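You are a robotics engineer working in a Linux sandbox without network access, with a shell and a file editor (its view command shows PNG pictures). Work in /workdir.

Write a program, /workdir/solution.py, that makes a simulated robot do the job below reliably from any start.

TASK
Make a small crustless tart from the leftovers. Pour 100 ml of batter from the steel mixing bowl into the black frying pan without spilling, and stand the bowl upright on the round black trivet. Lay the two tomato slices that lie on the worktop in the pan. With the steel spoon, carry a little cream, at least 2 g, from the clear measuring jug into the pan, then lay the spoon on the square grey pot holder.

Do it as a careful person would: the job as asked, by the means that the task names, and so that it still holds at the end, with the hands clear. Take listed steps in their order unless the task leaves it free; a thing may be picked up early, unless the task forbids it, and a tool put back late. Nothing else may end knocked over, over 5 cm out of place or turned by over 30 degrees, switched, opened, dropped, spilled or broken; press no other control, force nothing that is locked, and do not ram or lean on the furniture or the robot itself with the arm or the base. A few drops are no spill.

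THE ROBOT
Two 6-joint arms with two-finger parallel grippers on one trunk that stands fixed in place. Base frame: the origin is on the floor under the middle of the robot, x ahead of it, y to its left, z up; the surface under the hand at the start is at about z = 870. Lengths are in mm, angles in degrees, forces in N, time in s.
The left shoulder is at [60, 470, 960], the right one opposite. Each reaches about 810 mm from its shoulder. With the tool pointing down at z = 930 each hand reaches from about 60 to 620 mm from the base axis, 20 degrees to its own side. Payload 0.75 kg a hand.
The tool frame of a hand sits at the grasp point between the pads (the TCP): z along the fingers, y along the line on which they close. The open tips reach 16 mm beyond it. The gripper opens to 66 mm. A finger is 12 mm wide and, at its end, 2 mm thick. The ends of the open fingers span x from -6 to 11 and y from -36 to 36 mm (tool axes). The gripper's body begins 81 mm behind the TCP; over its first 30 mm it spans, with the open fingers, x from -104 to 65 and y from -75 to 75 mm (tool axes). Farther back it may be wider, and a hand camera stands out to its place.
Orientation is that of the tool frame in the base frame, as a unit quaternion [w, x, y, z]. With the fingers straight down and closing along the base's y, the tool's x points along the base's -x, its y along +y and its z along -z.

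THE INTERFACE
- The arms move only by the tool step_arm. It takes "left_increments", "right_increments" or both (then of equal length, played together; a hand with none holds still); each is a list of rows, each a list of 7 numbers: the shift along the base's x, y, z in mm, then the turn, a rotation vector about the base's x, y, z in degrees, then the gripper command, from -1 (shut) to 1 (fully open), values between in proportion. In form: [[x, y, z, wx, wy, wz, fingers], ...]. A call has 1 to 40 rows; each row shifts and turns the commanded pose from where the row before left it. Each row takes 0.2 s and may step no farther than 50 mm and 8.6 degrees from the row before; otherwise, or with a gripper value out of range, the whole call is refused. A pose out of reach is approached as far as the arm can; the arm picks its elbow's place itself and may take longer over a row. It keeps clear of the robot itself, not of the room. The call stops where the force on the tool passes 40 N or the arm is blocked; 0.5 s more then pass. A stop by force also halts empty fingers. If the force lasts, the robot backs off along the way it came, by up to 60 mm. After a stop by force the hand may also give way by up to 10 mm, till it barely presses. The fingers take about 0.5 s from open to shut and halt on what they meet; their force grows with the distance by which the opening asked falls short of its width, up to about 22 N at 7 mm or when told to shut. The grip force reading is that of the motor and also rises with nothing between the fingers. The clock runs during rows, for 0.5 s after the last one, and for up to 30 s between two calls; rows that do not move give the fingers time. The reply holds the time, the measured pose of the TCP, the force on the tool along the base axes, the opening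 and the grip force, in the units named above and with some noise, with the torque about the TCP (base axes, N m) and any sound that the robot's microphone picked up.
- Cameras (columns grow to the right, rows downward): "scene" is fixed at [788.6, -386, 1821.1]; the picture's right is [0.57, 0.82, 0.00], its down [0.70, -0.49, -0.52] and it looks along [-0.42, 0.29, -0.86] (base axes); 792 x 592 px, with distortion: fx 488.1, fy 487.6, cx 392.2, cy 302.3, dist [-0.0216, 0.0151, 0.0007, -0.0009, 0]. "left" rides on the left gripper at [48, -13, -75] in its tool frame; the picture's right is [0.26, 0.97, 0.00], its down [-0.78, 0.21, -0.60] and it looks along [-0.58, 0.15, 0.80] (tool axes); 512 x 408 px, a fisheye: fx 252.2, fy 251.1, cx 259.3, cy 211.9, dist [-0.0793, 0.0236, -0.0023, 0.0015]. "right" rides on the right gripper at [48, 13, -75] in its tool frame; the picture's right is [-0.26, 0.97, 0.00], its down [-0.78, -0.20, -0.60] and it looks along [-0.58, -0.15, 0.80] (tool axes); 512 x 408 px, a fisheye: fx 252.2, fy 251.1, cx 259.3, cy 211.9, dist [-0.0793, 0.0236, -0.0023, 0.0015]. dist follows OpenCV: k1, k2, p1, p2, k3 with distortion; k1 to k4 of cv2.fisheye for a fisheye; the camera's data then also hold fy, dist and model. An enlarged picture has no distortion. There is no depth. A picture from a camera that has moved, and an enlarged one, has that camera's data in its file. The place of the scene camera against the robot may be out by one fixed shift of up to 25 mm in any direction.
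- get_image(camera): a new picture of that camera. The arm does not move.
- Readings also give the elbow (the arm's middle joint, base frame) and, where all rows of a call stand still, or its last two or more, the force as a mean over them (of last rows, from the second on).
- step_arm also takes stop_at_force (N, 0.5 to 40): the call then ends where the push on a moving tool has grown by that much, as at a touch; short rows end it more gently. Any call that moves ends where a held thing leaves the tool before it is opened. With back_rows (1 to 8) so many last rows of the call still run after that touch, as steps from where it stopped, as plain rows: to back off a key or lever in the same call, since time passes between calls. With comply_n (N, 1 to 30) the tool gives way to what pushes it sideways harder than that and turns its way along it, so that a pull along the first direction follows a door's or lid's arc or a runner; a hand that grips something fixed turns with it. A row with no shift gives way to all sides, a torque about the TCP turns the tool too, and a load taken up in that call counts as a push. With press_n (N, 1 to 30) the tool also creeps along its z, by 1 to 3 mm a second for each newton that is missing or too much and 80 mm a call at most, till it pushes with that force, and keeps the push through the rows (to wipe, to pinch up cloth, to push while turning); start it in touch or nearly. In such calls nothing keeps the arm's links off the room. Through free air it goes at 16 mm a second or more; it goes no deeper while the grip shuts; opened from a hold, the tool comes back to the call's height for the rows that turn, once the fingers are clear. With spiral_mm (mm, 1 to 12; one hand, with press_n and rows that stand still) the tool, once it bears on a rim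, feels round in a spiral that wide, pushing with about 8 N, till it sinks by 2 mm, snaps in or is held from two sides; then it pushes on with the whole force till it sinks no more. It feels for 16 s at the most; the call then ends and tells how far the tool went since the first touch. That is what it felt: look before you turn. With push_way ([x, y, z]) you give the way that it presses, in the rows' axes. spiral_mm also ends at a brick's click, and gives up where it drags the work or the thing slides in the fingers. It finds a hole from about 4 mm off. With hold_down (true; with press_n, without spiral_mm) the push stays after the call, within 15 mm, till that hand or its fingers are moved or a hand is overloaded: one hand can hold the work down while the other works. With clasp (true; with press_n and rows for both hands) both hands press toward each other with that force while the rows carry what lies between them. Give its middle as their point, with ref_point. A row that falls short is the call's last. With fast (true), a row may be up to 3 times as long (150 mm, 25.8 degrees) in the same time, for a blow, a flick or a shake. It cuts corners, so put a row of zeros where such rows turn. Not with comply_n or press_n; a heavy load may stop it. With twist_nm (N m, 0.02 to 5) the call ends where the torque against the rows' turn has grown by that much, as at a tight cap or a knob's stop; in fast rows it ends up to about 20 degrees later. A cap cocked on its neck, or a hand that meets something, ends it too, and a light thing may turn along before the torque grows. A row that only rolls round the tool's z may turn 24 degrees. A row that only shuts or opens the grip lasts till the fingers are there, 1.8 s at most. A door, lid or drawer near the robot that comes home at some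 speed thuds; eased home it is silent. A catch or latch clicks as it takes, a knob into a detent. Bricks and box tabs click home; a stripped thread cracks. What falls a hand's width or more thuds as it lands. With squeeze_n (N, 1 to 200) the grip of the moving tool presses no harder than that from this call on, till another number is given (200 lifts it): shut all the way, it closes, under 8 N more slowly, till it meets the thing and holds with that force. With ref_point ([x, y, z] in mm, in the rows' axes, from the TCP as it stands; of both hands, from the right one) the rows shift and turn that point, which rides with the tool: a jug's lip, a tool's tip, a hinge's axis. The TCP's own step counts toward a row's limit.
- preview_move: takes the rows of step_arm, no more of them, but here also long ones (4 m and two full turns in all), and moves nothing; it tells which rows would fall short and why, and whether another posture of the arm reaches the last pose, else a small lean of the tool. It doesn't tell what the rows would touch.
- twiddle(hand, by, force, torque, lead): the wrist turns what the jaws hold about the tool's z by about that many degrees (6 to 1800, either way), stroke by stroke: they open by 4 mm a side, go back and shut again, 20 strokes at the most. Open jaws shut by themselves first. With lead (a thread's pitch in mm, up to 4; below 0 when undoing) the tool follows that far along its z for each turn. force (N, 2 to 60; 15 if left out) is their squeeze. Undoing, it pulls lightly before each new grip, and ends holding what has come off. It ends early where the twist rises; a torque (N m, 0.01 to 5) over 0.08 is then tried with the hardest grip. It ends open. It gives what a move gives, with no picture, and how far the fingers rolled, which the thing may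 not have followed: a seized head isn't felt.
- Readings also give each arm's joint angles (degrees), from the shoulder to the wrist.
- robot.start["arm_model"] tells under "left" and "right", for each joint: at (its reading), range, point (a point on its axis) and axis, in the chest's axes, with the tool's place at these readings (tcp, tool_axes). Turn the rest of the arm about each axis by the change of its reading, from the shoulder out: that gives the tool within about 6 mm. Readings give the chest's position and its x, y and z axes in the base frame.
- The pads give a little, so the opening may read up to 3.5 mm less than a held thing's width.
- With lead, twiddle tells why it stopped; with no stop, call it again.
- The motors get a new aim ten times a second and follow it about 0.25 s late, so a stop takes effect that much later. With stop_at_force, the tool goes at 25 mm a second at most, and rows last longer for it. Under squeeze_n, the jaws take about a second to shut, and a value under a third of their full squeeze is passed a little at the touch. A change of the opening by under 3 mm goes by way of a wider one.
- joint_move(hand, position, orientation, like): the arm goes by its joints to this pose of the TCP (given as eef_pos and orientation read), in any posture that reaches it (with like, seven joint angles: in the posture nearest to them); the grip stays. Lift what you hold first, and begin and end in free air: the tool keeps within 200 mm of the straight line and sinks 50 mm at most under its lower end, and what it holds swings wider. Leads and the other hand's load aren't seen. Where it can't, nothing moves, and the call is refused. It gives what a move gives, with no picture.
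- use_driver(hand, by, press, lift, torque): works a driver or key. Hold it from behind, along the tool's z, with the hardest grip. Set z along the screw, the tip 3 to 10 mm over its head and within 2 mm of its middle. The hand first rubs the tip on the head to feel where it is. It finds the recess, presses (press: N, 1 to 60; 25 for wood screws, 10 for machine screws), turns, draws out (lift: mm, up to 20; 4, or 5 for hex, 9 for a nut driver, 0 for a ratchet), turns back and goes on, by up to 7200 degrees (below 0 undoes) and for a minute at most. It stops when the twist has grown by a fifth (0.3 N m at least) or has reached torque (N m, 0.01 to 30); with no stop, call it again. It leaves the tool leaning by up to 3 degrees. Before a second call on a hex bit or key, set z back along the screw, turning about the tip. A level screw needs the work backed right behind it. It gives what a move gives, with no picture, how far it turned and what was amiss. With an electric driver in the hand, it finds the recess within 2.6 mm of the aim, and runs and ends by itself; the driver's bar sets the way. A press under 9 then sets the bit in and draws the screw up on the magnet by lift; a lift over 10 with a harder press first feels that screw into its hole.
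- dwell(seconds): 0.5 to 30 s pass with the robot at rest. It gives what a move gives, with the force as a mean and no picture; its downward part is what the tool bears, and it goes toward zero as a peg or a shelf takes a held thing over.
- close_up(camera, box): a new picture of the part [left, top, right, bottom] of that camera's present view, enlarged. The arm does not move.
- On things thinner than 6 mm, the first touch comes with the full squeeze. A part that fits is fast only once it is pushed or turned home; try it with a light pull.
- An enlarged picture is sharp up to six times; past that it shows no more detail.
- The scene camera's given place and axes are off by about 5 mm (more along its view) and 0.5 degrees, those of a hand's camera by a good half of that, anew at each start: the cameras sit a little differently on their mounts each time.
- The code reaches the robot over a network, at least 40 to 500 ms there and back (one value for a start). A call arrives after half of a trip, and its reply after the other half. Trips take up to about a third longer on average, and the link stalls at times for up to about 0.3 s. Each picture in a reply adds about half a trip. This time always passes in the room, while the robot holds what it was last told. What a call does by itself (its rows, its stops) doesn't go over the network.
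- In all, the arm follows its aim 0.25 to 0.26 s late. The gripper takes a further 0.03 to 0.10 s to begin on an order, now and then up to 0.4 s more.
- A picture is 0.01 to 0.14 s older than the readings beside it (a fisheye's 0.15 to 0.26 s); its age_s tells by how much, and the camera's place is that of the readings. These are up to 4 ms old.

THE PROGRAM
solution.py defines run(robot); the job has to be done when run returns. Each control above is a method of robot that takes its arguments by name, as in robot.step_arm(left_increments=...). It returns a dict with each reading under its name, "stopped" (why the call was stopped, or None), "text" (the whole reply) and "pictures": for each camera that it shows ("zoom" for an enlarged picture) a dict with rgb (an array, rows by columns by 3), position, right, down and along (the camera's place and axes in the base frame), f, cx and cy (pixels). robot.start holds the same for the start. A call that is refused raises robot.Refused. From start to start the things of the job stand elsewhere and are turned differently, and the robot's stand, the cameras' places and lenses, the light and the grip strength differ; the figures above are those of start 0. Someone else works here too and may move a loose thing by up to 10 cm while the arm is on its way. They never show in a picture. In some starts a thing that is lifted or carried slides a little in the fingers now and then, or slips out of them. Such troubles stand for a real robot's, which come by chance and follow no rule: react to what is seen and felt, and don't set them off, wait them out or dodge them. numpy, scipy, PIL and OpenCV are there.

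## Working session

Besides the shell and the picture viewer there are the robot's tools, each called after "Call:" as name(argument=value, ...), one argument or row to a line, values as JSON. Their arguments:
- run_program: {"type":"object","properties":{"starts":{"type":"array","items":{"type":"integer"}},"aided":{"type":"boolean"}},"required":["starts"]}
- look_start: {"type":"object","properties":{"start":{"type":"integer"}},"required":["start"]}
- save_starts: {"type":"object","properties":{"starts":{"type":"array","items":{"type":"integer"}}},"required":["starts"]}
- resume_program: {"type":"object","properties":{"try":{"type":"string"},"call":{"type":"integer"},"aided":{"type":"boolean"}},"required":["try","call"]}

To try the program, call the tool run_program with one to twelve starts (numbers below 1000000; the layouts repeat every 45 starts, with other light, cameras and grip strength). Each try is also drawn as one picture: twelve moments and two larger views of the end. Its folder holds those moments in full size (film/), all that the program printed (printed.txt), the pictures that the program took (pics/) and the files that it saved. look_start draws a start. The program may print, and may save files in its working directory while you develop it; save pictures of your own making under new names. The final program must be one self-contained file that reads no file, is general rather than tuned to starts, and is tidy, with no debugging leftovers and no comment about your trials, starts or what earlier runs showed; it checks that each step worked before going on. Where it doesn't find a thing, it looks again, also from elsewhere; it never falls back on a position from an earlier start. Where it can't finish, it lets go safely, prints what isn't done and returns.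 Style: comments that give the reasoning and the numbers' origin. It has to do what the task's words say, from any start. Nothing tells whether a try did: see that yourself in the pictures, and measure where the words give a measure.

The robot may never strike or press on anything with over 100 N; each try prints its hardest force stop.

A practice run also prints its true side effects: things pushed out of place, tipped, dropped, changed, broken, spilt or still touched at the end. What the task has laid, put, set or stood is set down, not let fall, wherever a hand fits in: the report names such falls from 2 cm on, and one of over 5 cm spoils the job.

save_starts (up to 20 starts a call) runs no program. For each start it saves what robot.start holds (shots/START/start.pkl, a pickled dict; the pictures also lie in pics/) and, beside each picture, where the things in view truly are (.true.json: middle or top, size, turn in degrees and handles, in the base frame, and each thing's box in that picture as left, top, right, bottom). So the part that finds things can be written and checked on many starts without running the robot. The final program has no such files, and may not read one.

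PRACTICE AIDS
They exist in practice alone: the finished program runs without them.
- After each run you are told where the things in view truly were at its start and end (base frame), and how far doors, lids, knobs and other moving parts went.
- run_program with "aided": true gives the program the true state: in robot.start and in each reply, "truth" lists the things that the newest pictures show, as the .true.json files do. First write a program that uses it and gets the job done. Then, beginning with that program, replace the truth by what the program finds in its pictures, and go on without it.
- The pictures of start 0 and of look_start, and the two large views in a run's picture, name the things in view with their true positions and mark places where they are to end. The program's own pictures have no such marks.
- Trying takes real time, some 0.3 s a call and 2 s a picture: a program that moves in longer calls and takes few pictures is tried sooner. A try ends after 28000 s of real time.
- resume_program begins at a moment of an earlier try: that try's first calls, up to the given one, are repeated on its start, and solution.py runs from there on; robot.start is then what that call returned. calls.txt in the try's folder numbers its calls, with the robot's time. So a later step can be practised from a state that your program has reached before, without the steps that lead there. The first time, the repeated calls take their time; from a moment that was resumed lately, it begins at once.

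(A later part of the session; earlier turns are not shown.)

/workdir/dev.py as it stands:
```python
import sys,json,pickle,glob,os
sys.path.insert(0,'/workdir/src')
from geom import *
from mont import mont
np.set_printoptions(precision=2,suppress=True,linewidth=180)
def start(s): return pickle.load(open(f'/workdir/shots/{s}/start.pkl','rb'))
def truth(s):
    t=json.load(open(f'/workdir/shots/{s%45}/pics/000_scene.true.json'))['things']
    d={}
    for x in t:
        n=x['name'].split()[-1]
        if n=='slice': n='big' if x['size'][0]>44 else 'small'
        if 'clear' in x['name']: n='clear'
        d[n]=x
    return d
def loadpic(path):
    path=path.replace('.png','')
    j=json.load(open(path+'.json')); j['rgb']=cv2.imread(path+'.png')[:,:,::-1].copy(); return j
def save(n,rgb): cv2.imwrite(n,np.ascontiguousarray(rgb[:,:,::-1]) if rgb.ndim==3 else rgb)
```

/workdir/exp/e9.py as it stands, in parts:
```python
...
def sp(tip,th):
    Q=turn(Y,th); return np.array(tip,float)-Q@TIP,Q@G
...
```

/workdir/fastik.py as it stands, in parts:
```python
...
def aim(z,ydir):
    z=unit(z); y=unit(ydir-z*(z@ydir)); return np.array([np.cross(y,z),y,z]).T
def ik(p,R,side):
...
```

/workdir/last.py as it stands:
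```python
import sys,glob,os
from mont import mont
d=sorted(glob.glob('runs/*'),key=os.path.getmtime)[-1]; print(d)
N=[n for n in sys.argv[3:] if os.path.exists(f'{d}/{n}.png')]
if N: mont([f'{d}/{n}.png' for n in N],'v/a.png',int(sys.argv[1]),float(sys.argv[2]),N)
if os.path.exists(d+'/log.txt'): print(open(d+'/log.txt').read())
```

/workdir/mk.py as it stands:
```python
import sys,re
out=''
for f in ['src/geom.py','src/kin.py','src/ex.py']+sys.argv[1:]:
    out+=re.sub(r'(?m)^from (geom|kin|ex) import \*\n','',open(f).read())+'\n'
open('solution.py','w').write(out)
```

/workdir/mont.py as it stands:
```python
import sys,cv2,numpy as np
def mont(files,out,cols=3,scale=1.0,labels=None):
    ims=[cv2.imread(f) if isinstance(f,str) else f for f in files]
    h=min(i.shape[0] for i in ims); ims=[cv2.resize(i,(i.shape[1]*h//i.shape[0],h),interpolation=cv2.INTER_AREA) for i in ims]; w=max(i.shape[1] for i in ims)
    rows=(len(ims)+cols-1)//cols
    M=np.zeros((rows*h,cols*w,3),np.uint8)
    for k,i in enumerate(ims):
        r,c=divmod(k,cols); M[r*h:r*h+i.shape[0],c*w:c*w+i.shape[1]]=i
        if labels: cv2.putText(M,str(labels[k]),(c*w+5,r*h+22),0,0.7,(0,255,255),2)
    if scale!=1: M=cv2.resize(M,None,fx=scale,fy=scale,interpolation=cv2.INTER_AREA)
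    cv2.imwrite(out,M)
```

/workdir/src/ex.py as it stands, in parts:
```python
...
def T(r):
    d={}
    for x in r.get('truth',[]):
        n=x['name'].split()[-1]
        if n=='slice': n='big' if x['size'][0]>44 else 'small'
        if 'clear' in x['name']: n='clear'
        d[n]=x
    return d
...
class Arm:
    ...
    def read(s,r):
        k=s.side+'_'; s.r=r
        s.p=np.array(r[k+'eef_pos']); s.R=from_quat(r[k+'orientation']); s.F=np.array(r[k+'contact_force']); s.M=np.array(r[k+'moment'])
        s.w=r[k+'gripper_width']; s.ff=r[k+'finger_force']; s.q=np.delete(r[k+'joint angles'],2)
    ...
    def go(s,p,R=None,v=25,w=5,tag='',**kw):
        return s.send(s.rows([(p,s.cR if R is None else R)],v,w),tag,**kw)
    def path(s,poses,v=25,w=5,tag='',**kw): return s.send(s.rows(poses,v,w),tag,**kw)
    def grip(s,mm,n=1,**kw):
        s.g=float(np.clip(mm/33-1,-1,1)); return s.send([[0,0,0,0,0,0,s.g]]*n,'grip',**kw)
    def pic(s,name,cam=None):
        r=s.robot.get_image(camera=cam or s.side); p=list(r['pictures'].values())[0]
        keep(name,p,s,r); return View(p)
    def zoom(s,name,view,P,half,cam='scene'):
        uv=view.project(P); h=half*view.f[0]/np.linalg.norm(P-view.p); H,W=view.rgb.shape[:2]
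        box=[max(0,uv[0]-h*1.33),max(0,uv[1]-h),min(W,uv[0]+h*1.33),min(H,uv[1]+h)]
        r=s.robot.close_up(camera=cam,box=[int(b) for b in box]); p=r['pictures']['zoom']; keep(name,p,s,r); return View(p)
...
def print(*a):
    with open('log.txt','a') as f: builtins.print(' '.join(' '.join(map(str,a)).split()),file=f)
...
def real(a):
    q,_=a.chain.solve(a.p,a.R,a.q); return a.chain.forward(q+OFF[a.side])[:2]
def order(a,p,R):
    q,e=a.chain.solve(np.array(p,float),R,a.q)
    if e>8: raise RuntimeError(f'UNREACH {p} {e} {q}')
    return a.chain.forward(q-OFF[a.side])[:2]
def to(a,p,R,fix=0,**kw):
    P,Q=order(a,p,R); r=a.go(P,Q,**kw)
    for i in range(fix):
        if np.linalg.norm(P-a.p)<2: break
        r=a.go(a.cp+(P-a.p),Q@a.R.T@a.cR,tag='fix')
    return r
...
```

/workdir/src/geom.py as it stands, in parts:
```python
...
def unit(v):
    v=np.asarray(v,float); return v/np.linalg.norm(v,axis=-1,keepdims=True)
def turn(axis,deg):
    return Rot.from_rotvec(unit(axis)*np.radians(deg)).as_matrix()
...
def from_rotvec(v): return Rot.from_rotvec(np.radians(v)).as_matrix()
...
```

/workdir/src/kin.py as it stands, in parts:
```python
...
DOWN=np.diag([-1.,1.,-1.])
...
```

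View /workdir/v/a.png

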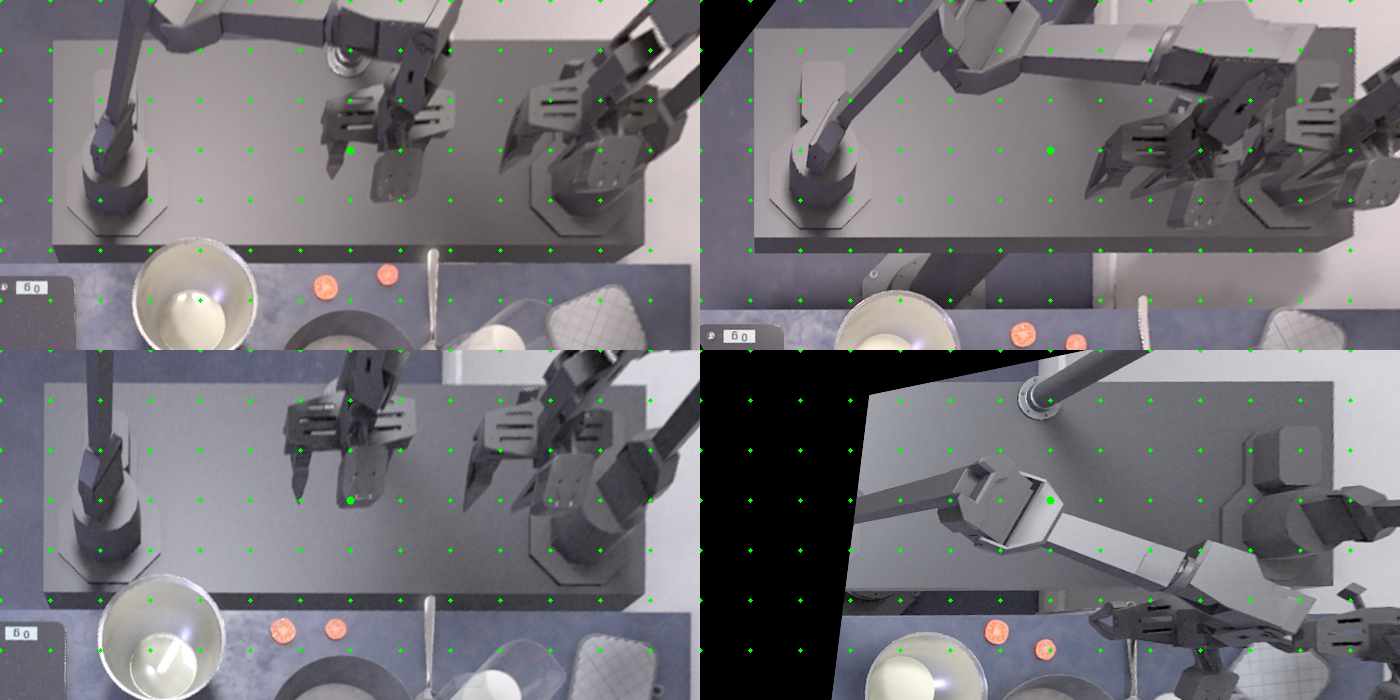

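```bash
cd /workdir && cat > exp/sp.py <<'EOF'
G=turn(Y,-40)@DOWN
TIP=np.array([117.,0,-5])
FLAT=aim(turn(Y,-7.5)@X,Z); HOLD=np.array([-132.,0,-15])
def frame(head,pitch,roll=0): return turn(Z,head)@turn(Y,pitch)@turn(X,roll)
def rsp(tip,Q): return np.array(tip,float)+Q@(HOLD-TIP),Q@FLAT
def jugpose(J,u,al,lean=15):
    side=np.cross(Z,u)
    Gj=turn(u,lean)@aim(-Z+0.05*u,-u); g=J-u*58+Z*(1015-18)
    piv=J+u*52+Z*870; Q=turn(side,al)
    return piv+Q@(g-piv),Q@Gj
EOF
python - <<'EOF'
from fastik import *
exec(open('exp/sp.py').read())
H=np.array([370,60,1040.]); Q=frame(10,15)
print(ik(H,Q@G,'left'),ik(H+Q@HOLD,Q@FLAT,'right'))
u=unit([-1,-1,0])
for J in ((440,231),(540,231),(541,265),(431,314),(490,281)):
    J=np.r_[J,0.]; print(J)
    for al in (0,20,40): print(' L',al,*ik(*jugpose(J,u,al),'left'),jugpose(J,u,al)[1][:,2])
    for du,z,p in ((200,1030,0),(15,950,20),(15,965,5)): print(' R',*ik(*rsp(J+u*du+Z*z,frame(45,p)),'right'))
for P in ((490,-30),(590,20)):
    for p,r in ((0,0),(30,50),(30,-50),(55,0)): print('pan',P,p,r,*ik(*rsp(np.r_[P,905 if p else 1030],frame(25,p,r)),'right'))
EOF
```

```text
(array([ 61.89,  25.23,  61.9 , -23.78,  85.07,  72.32]), np.float64(58.24616198745639)) (array([  91.74,   28.16,   83.48,  -85.99,   79.6 , -159.27]), np.float64(116.44981602054486))
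[440. 231.   0.]
 L 0 [ 21.52  12.89  86.62   9.23  68.07 -26.37] 126.40877368557324 [ 0.15 -0.22 -0.96]
 L 20 [ 37.46   6.29  91.42 -15.73  65.5   -6.13] 142.35366659377894 [ 0.38  0.02 -0.92]
 L 40 [ 54.68   7.31  93.84 -40.35  72.35  14.33] 150.69501028048523 [ 0.59  0.23 -0.77]
 R [ 107.65    7.56  140.89 -117.4    82.7  -117.94] 348.1159191720953
 R [  80.6    15.69  107.39 -113.91   38.44 -141.69] 201.05927140741488
 R [  82.02   26.72  114.28 -137.1    62.09 -115.39] 228.86559427114662
[540. 231.   0.]
 L 0 [ 17.44  33.55  54.05   9.56  80.47 -28.53] 41.78636100233291 [ 0.15 -0.22 -0.96]
 L 20 [ 30.07  23.14  67.05 -12.64  70.98 -15.81] 70.4534715088048 [ 0.38  0.02 -0.92]
 L 40 [ 44.39  19.92  75.77 -38.01  70.13   2.36] 93.55574458591832 [ 0.59  0.23 -0.77]
 R [  84.72    6.15  143.16 -138.75   73.92 -109.84] 359.0109329378564
 R [  66.95   20.17  100.29 -126.74   27.09 -135.03] 173.89496913531872
 R [  67.81   29.97  107.8  -151.43   54.07 -108.77] 202.64389905510757
[541. 265.   0.]
 L 0 [ 13.74  31.37  57.76  10.36  79.6  -32.5 ] 49.24678536786996 [ 0.15 -0.22 -0.96]
 L 20 [ 26.32  19.8   72.23 -11.5   68.4  -19.31] 83.81572945141181 [ 0.38  0.02 -0.92]
 L 40 [ 41.09  15.43  82.49 -37.91  66.36   1.06] 113.38027263594842 [ 0.59  0.23 -0.77]
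 R [  85.16   10.46  136.08 -137.76   72.01 -111.95] 325.33848424614536
 R [  68.53   25.43   91.61 -118.78   26.41 -143.09] 143.00728824040567
 R [  69.37   34.16   99.4  -147.96   51.   -112.63] 170.62804834751194
[431. 314.   0.]
 L 0 [ 10.58   6.94  94.79  11.67  67.84 -38.23] 154.01764789883066 [ 0.15 -0.22 -0.96]
 L 20 [ 27.14  -3.4  103.3  -12.57  60.87 -16.61] 185.23096371039622 [ 0.38  0.02 -0.92]
 L 40 [ 47.41  -5.58 109.55 -40.56  65.61  10.51] 209.59557329596777 [ 0.59  0.23 -0.77]
 R [ 104.84   17.92  123.1  -118.7    77.76 -123.82] 266.4301178791874
 R [  83.33   29.05   85.43 -101.25   38.13 -156.1 ] 122.60512046009711
 R [  84.58   37.4    92.91 -129.86   56.02 -125.86] 147.4768956637049
[490. 281.   0.]
 L 0 [ 13.31  19.34  77.1   10.78  72.49 -34.32] 97.34852256264651 [ 0.15 -0.22 -0.96]
 L 20 [ 27.49   9.22  87.52 -12.34  64.04 -17.  ] 129.3463384110903 [ 0.38  0.02 -0.92]
 L 40 [ 44.28   6.28  95.2  -39.46  65.55   6.18] 155.45905652756824 [ 0.59  0.23 -0.77]
 R [  95.35   12.51  132.6  -127.87   75.24 -117.1 ] 309.16070122948724
 R [  75.35   25.32   91.78 -111.2    31.94 -148.22] 143.59236790596435
 R [  76.41   34.2    99.32 -139.92   53.97 -117.86] 170.33659135634764
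pan (490, -30) 0 0 [  84.34    7.15  141.56 -120.37   81.31 -116.87] 351.3047735455922
pan (490, -30) 30 50 [  79.12   -2.85  123.78  -80.41   53.08 -111.91] 269.42908562769134
pan (490, -30) 30 -50 [ 71.95 -10.52 132.17 -90.09  36.14 152.98] 307.19294922256825
pan (490, -30) 55 0 [ 61.84   0.48  91.25 -29.34  55.76 136.46] 141.75635293177913
pan (590, 20) 0 0 [  67.47   16.42  125.76 -134.49   69.8  -116.18] 278.17196008750795
pan (590, 20) 30 50 [  65.63   10.43  106.5   -81.65   42.02 -119.73] 197.53349326552745
pan (590, 20) 30 -50 [ 58.69   4.83 114.19 -92.81  24.63 148.37] 228.48912082513868
pan (590, 20) 55 0 [ 53.73  20.14  64.25 -22.31  58.83 123.99] 63.66586119724002
```

```bash
cd /workdir && sed -i 's/FLAT=aim(turn(Y,-7.5)@X,Z)/FLAT=aim(turn(Y,-7.5)@X,-Z)/' exp/sp.py && cat > exp/e10.py <<'EOF'
def show(a,k):
    t=T(a.r).get(k); print('>>',k,t and (t['centre'],t.get('handles'),t['yaw'],t['tilt'],t['foot_top_z']),'real',real(a)[0],'w',a.w)
def run(robot):
    L,R=Arm(robot,'left'),Arm(robot,'right')
    sc=L.pic('sc','scene'); J=np.array([440,231,0.]); u=unit([-1,-1,0])
    H=np.array([370,60,1040.]); Q=frame(10,15); ax=(Q@FLAT)[:,2]
    R.g=0.3
    to(R,[230,-220,1100],turn(Z,45)@DOWN,v=35,w=8)
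    to(R,H+Q@HOLD-ax*50-Y*150,Q@FLAT,v=35,w=8)
    to(L,H-X*80,Q@G); to(L,H,Q@G,1); show(L,'spoon')
    to(R,H+Q@HOLD-ax*50,Q@FLAT,2); R.pic('h0'); L.pic('hl')
    R.go(R.cp+ax*50,v=8); e=order(R,H+Q@HOLD,Q@FLAT)[0]-R.p; R.go(R.cp+e); R.pic('h1'); R.zoom('hs',sc,H-X*80,140)
    R.grip(0); show(R,'spoon'); L.grip(40); show(R,'spoon')
    L.go(L.cp-(Q@G)[:,2]*70); show(R,'spoon'); R.pic('h2')
    to(R,*rsp(J+u*220+Z*1030,frame(45,5))); show(R,'spoon')
    p,Gj=jugpose(J,u,0); z=Gj[:,2]
    to(L,p-z*90,Gj); to(L,p-z*45,Gj,2); L.pic('j0'); L.go(L.cp+z*45,v=8); L.go(L.cp+order(L,p,Gj)[0]-L.p)
    L.grip(12); L.grip(0); show(L,'jug')
    for al in (10,20,30,40):
        L.path([order(L,*jugpose(J,u,a)) for a in (al-5,al)],v=6,w=2); show(L,'jug')
    L.pic('j1'); R.pic('j2'); R.zoom('js',sc,J+u*80+Z*980,140)
EOF
python mk.py exp/sp.py exp/e10.py
```

```text
(no output)
```

Call:
resume_program(
  try="015_start30",
  call=20,
  aided=true,
)

```text
start 30: the program ran to its end; ended at 72 s after 34 calls; force stops 0; side effects: cream jug tipped; cream jug was pushed out of place; spoon is still touched; cream jug is still touched; picture: runs/017_start30/film.png
truly, at the start (base frame, mm): steel mixing bowl middle [338.0, -319.0, 922.0], turned 76.0 degrees; frying pan middle [578.0, -30.0, 913.0], turned 0.0 degrees; trivet middle [600.0, -290.0, 879.0], turned -90.0 degrees; tomato slice middle [269.0, -51.0, 873.0], turned -28.0 degrees; tomato slice middle [273.0, 80.0, 873.0], turned 45.0 degrees; steel spoon middle [344.0, 146.0, 881.0], turned -1.0 degrees; measuring jug middle [440.0, 216.0, 942.0], turned -90.0 degrees; pot holder middle [370.0, 448.0, 876.0], turned -41.0 degrees
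truly, at the end (base frame, mm): steel mixing bowl middle [338.0, -319.0, 922.0], turned 76.0 degrees; frying pan middle [578.0, -30.0, 913.0], turned 0.0 degrees; trivet middle [600.0, -290.0, 879.0], turned -90.0 degrees; tomato slice middle [269.0, -51.0, 873.0], turned -28.0 degrees; tomato slice middle [273.0, 80.0, 873.0], turned 45.0 degrees; steel spoon middle [185.0, -17.0, 1039.0], turned 45.0 degrees; measuring jug middle [399.0, 175.0, 958.0], turned -83.0 degrees; pot holder middle [370.0, 448.0, 876.0], turned -41.0 degrees
```

```bash
cd /workdir && python last.py 3 1 h0 hl h1 hs h2 j0 j1 j2 js | cut -c1-230
```

```text
runs/017_start30
r t=29.9 p [ 235.1 -223.3 1100.5] err [-2.2 2.9 1.8] [-0.4 1.4 -0.3] F [ 6. 11.2 8. ] w 43.0 0.0 q [ 57. -8. 92. -4. 100. 11.]
r t=33.2 p [ 179.9 -111.4 1085.1] err [-2. -2.7 4. ] [-0.4 1.9 0.2] F [1.3 2.4 5.1] w 43.0 0.1 q [103. 1. 120. -86. 88. 31.]
l t=34.9 p [ 288.4 63. 1049.5] err [-1.5 6.1 10.4] [-1.1 -1. 0.1] F [-6. 16.3 -8.7] w 5.3 32.8 q [ 71. 16. 75. -26. 84. 84.]
l t=36.4 p [ 367.7 62.1 1047.8] err [-2.4 5.2 8.8] [-1.1 -0.6 0.5] F [-10.1 18.4 -8.5] w 5.3 33.0 q [ 62. 24. 64. -24. 84. 74.]
l fix t=37.4 p [ 371. 55.8 1039.4] err [-1.6 4.1 9.2] [-1.3 -0.5 0.5] F [-11.3 20.7 -9.6] w 5.3 33.3 q [ 62. 26. 62. -24. 84. 73.]
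>> spoon ([353.0, 56.0, 1037.0], [[317.0, 49.0, 1047.0]], 10.0, 17, [987.0, 1087.0]) real [ 370.9 58.9 1040.4] w 5.3
r t=39.5 p [ 174.9 31.8 1080.4] err [-4.2 -5. 0.9] [-1.3 1.1 0.7] F [ 2.4 -15.8 -1. ] w 43.0 0.1 q [100. 26. 85. -88. 86. 20.]
r fix t=40.4 p [ 178.8 38.1 1078.1] err [-4.5 -3.6 -0.4] [-1.6 1.3 1.1] F [ 2.6 -17. -0.1] w 43.0 0.1 q [ 99. 28. 84. -89. 86. 20.]
r t=43.2 p [ 228.9 45.5 1071.3] err [-3.2 -4.8 -0.7] [-1.5 1.3 0.4] F [ -0.5 -16.8 0. ] w 43.0 0.1 q [ 93. 29. 83. -91. 81. 21.]
r t=44.1 p [ 229.1 46.2 1072. ] err [-2.1 -5.3 -1.2] [-1.4 1.1 0.5] F [ 0.1 -16.9 -0.4] w 43.0 0.0 q [ 93. 29. 83. -91. 81. 21.]
r grip t=46.4 p [ 229.2 47.3 1070. ] err [-2. -4.2 -3.2] [-1.4 1.7 0.3] F [ 1.7 -15.1 -0.1] w 2.1 33.4 q [ 93. 30. 82. -90. 81. 21.]
>> spoon ([354.0, 55.0, 1036.0], [[318.0, 49.0, 1044.0]], 10.0, 13, [994.0, 1078.0]) real [ 241.6 37.9 1057.2] w 2.1
l grip t=47.9 p [ 372. 56. 1039.4] err [-0.6 4.3 9.2] [-1. -0.6 0.4] F [ 1.1 -1. 1.8] w 40.2 0.1 q [ 62. 26. 61. -24. 85. 73.]
>> spoon ([354.0, 55.0, 1036.0], [[318.0, 49.0, 1044.0]], 10.0, 13, [994.0, 1078.0]) real [ 241.6 37.9 1057.2] w 2.1
l t=49.2 p [ 344.3 49.8 1104.7] err [ 0.8 3.3 11.1] [-1.5 -0.6 0.7] F [ -9.8 23.2 -13.8] w 40.2 0.2 q [ 65. 27. 47. -25. 98. 71.]
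>> spoon ([354.0, 55.0, 1036.0], [[318.0, 49.0, 1044.0]], 10.0, 13, [994.0, 1078.0]) real [ 241.6 37.9 1057.2] w 2.1
r t=52.1 p [ 86.9 -89.7 1048.4] err [-1.3 -0. -5.4] [-2.8 0.4 0. ] F [-4.4 11.5 -0.1] w 1.9 33.3 q [ 114. -1. 140. -113. 77. 49.]
>> spoon ([185.0, -15.0, 1037.0], [[159.0, -42.0, 1039.0]], 45.0, 3, [1018.0, 1056.0]) real [ 106.4 -100.7 1036.2] w 1.9
l t=55.2 p [ 468.6 293.5 1092.5] err [-1.1 3.3 10.5] [-1.5 1.6 1.5] F [-17. 4.2 -10.8] w 40.2 0.0 q [ 19. 9. 74. 10. 86. -24.]
l t=56.3 p [ 476.2 286.6 1055.5] err [ 0.1 6.2 17. ] [-1.7 1. 1.3] F [2.3 0.4 7.4] w 40.2 0.0 q [ 19. 10. 79. 10. 78. -25.]
l fix t=57.4 p [ 475.2 279.7 1038.7] err [-0.8 5.5 17.1] [-2.2 1.4 1.3] F [ 1.9 -0.5 8.2] w 40.2 0.0 q [ 21. 10. 82. 9. 75. -25.]
l t=59.6 p [482.6 270.1 994.6] err [ 0. 5.7 16.4] [-1.9 1.1 1.3] F [ 3.2 -0.4 7.3] w 40.2 0.1 q [ 22. 13. 87. 9. 68. -26.]
l t=60.5 p [482.7 270.2 993.7] err [ 0.3 5.4 15. ] [-1.8 1.2 1.2] F [-2.1 0. 4.5] w 40.2 0.2 q [ 22. 13. 87. 9. 67. -26.]
l grip t=61.6 p [482.6 270.2 993.4] err [ 0.2 5.4 14.7] [-1.8 1.2 1.2] F [-1.1 1.6 4.5] w 12.2 0.0 q [ 22. 13. 87. 9. 67. -26.]
l grip t=62.7 p [481.9 268.8 993.3] err [-0.5 4. 14.6] [-2. 1.3 1.3] F [-1.4 0.9 5.1] w 3.8 33.0 q [ 22. 13. 87. 9. 67. -26.]
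>> jug ([443.0, 215.0, 942.0], [[445.0, 135.0, 950.0]], -88.0, 0, [870.0, 1015.0]) real [480.5 270.3 995.2] w 3.8
l t=65.1 p [ 468.3 256.2 1006.7] err [ 2.6 2.9 -6.2] [-0.6 3.7 1.2] F [17.1 -8.2 -1.1] w 3.8 32.7 q [ 28. 11. 87. -1. 68. -17.]
>> jug ([435.0, 208.0, 947.0], [[438.0, 127.0, 946.0]], -87.0, 8, [861.0, 1033.0]) real [ 466.8 258. 1008.2] w 3.8
l t=67.0 p [ 449.9 236.6 1020.6] err [ 2.9 2.5 -5.6] [-0.6 3.6 1.2] F [ 19. -12.8 -0.5] w 3.8 32.6 q [ 36. 8. 89. -13. 68. -7.]
>> jug ([424.0, 197.0, 951.0], [[428.0, 118.0, 940.0]], -86.0, 18, [850.0, 1052.0]) real [ 448.5 239. 1021.6] w 3.8
l t=68.9 p [ 429.4 214.3 1029.7] err [ 2.6 0.7 -4.8] [-0.7 3.2 0.6] F [ 12.9 -11.7 -4.2] w 3.8 32.5 q [ 45. 7. 91. -26. 69. 3.]
>> jug ([412.0, 186.0, 952.0], [[416.0, 108.0, 932.0]], -86.0, 29, [839.0, 1065.0]) real [ 428.2 217.3 1030.3] w 3.8
l t=70.8 p [ 405.4 193.5 1040.4] err [-0.4 1.1 2.8] [-1.3 2.4 0.5] F [ 1.5 -0.3 -5.1] w 3.8 33.3 q [ 54. 7. 92. -38. 73. 13.]
>> jug ([399.0, 174.0, 958.0], [[406.0, 99.0, 929.0]], -83.0, 39, [837.0, 1079.0]) real [ 404.6 197. 1040.8] w 3.8
```

View /workdir/v/a.png

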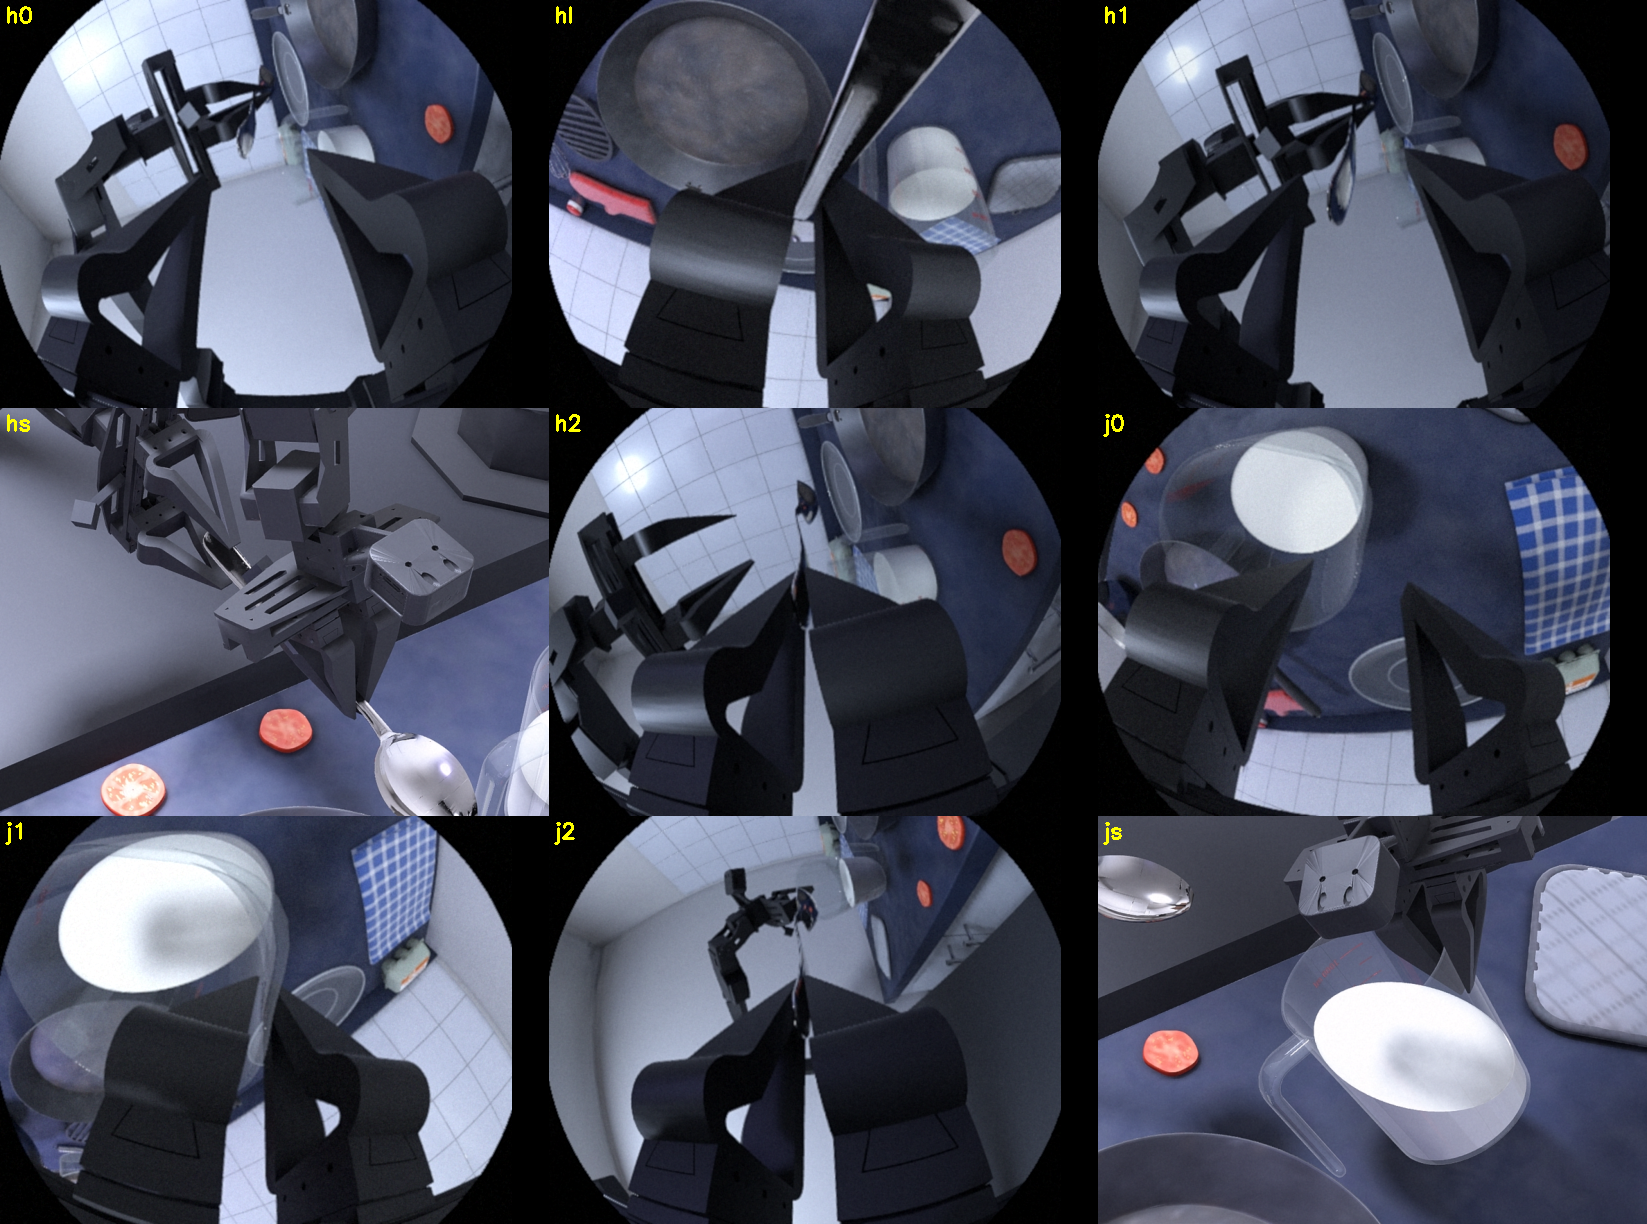

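```bash
cd /workdir && tail -3 runs/017_start30/calls.txt; cat > exp/e11.py <<'EOF'
def show(a,k):
    t=T(a.r).get(k); print('>>',k,t and (t['centre'],t.get('handles'),t['yaw'],t['tilt'],t['foot_top_z']),'real',real(a)[0],'w',a.w)
def run(robot):
    L,R=Arm(robot,'left'),Arm(robot,'right')
    R.cp=R.p-[-1.3,0,-5.4]; R.cR=from_rotvec([2.8,-.4,0])@R.R; L.cp=L.p-[-.4,1.1,2.8]; L.cR=from_rotvec([1.3,-2.4,-.5])@L.R
    sc=L.pic('sc','scene'); J=np.array([440,231,0.]); u=unit([-1,-1,0])
    W=lambda *w:[order(R,*rsp(J+u*d+Z*z,frame(45,p))) for d,z,p in w]
    R.path(W((190,1020,8),(90,995,14)),v=10); show(R,'spoon'); L.pic('a0')
    R.path(W((20,962,17),(15,944,19)),v=6); show(R,'spoon'); L.pic('a1'); R.zoom('a2',sc,J+u*80+Z*980,100)
    R.path(W((18,962,11),(35,985,4),(60,1005,2)),v=4,w=2); show(R,'spoon'); show(L,'jug'); robot.dwell(seconds=3); L.pic('a3'); R.zoom('a4',sc,J+u*80+Z*980,100)
    R.path(W((200,1012,0),),v=8); show(R,'spoon')
    L.path([order(L,*jugpose(J,u,a)) for a in range(35,-1,-5)],v=6,w=2); show(L,'jug')
    L.grip(12); L.grip(40); show(L,'jug'); L.go(L.cp-L.R[:,2]*90,v=10); show(L,'jug')
    P=np.array([490,-30,0.])
    to(R,*rsp(P+[20,10,1000],frame(25,0)),v=10,w=2); R.zoom('a5',sc,P+Z*950,140)
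    to(R,*rsp(P+[20,10,960],frame(25,10)),v=5,w=2)
    to(R,*rsp(P+[20,10,910],frame(25,25)),v=5,w=2)
    to(R,*rsp(P+[20,10,900],frame(25,50)),v=8,w=3); robot.dwell(seconds=5); R.zoom('a6',sc,P+Z*900,140); show(R,'spoon')
    H=np.array([370,60,1040.]); Q=frame(10,15); z=(Q@G)[:,2]
    to(R,H+Q@HOLD,Q@FLAT,1); show(R,'spoon')
    to(L,H-z*80,Q@G); to(L,H-z*40,Q@G,1); L.pic('a7'); L.go(L.cp+z*40,v=8); L.grip(0); show(L,'spoon'); R.grip(43); show(L,'spoon')
    R.go(R.cp-R.R[:,2]*60); show(L,'spoon');R.zoom('a8',sc,P+Z*900,140)
EOF
python mk.py exp/sp.py exp/e11.py
```

```text
52 71.0 s get_image
53 71.3 s get_image
54 71.7 s close_up
```

Call:
resume_program(
  try="017_start30",
  call=51,
  aided=true,
)

```text
start 30: the program ran to its end; ended at 137 s after 32 calls; force stops 0; side effects: spoon is still touched; picture: runs/018_start30/film.png
truly, at the start (base frame, mm): steel mixing bowl middle [338.0, -319.0, 922.0], turned 76.0 degrees; frying pan middle [578.0, -30.0, 913.0], turned 0.0 degrees; trivet middle [600.0, -290.0, 879.0], turned -90.0 degrees; tomato slice middle [269.0, -51.0, 873.0], turned -28.0 degrees; tomato slice middle [273.0, 80.0, 873.0], turned 45.0 degrees; steel spoon middle [344.0, 146.0, 881.0], turned -1.0 degrees; measuring jug middle [440.0, 216.0, 942.0], turned -90.0 degrees; pot holder middle [370.0, 448.0, 876.0], turned -41.0 degrees
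truly, at the end (base frame, mm): steel mixing bowl middle [338.0, -319.0, 922.0], turned 76.0 degrees; frying pan middle [578.0, -30.0, 913.0], turned 0.0 degrees; trivet middle [600.0, -290.0, 879.0], turned -90.0 degrees; tomato slice middle [269.0, -51.0, 873.0], turned -28.0 degrees; tomato slice middle [273.0, 80.0, 873.0], turned 45.0 degrees; steel spoon middle [352.0, 57.0, 1044.0], turned 10.0 degrees; measuring jug middle [443.0, 227.0, 942.0], turned -89.0 degrees; pot holder middle [370.0, 448.0, 876.0], turned -41.0 degrees
```

```bash
cd /workdir && python last.py 3 1 a0 a1 a2 a3 a4 a5 a6 a7 a8 | grep '>>\|RES\|\[('| cut -c1-230
```

```text
>> spoon ([281.0, 76.0, 1026.0], [[255.0, 50.0, 1033.0]], 45.0, 12, [987.0, 1064.0]) real [ 200.7 -9. 1043.2] w 1.8
>> spoon ([335.0, 132.0, 983.0], [[310.0, 107.0, 994.0]], 45.0, 17, [934.0, 1033.0]) real [ 255.9 49. 1011.9] w 1.9
>> spoon ([301.0, 98.0, 991.0], [[274.0, 72.0, 991.0]], 44.0, 2, [976.0, 1006.0]) real [219.3 13.4 987.7] w 1.8
>> jug ([399.0, 174.0, 958.0], [[406.0, 99.0, 929.0]], -83.0, 39, [837.0, 1079.0]) real [ 404.6 197. 1040.8] w 3.8
>> spoon ([199.0, 1.0, 1005.0], [[172.0, -26.0, 1003.0]], 45.0, 2, [990.0, 1019.0]) real [119.8 -84.4 994. ] w 1.9
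>> jug ([442.0, 223.0, 948.0], [[444.0, 143.0, 954.0]], -88.0, 2, [872.0, 1023.0]) real [ 478.3 278.1 1002.8] w 4.2
>> jug ([443.0, 227.0, 942.0], [[444.0, 146.0, 950.0]], -89.0, 0, [870.0, 1015.0]) real [ 478. 279.4 1001. ] w 40.2
>> jug ([443.0, 227.0, 942.0], [[444.0, 146.0, 950.0]], -89.0, 0, [870.0, 1015.0]) real [ 473.2 291.9 1080.7] w 40.2
>> spoon ([431.0, -56.0, 999.0], [[408.0, -67.0, 1026.0]], 24.0, 47, [893.0, 1105.0]) real [ 353.2 -92.3 1082.8] w 1.8
>> spoon ([352.0, 55.0, 1042.0], [[316.0, 49.0, 1049.0]], 9.0, 11, [1006.0, 1078.0]) real [ 239.2 37.9 1058.6] w 1.8
>> spoon ([353.0, 57.0, 1044.0], [[316.0, 51.0, 1051.0]], 9.0, 11, [1008.0, 1080.0]) real [ 370.2 60.6 1040.1] w 3.4
>> spoon ([353.0, 57.0, 1044.0], [[316.0, 51.0, 1051.0]], 9.0, 11, [1008.0, 1080.0]) real [ 370.2 60.6 1040.1] w 3.4
>> spoon ([353.0, 57.0, 1044.0], [[316.0, 51.0, 1051.0]], 9.0, 11, [1008.0, 1080.0]) real [ 370.2 60.6 1040.1] w 3.4
```

View /workdir/v/a.png

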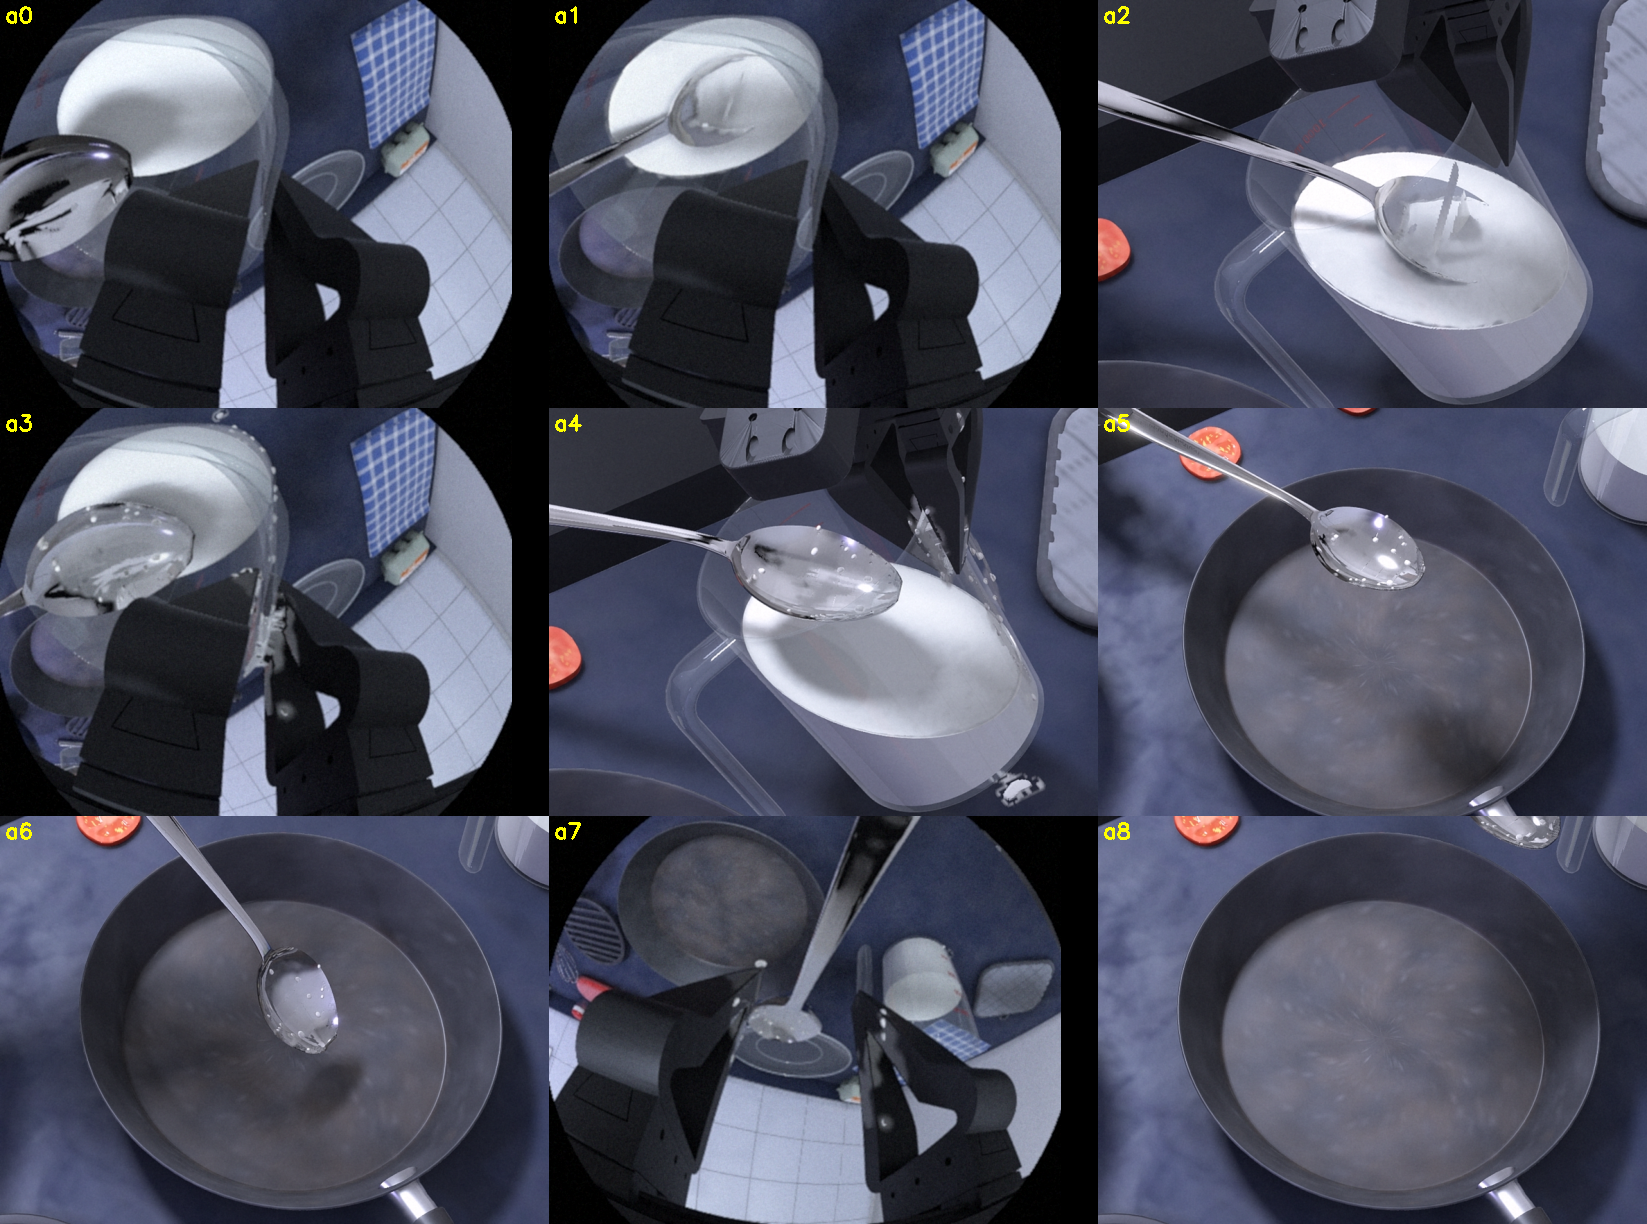

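```bash
cd /workdir && python -c "
from dev import *
d='runs/018_start30/'
ims=[cv2.imread(d+'a2.png'),cv2.imread(d+'a4.png'),cv2.resize(cv2.imread(d+'a5.png')[100:300,260:527],(792,592),interpolation=cv2.INTER_CUBIC),cv2.resize(cv2.imread(d+'a6.png')[160:400,220:540],(792,592),interpolation=cv2.INTER_CUBIC)]
mont(ims,'v/a.png',2)"; cat runs/018_start30/calls.txt | tail -34 | head -14; ls runs/018_start30
```

```text
50 68.9 s step_arm
51 70.8 s step_arm
52 71.0 s get_image
53 74.9 s step_arm
54 75.2 s get_image
55 79.2 s step_arm
56 79.4 s get_image
57 79.7 s close_up
58 84.6 s step_arm
59 88.3 s dwell
60 88.5 s get_image
61 88.8 s close_up
62 93.3 s step_arm
63 98.8 s step_arm
a0.json
a0.png
a1.json
a1.png
a2.json
a2.png
a3.json
a3.png
a4.json
a4.png
a5.json
a5.png
a6.json
a6.png
a7.json
a7.png
a8.json
a8.png
calls.txt
film
film.png
log.txt
pics
printed.txt
sc.json
sc.png
solution.py
```

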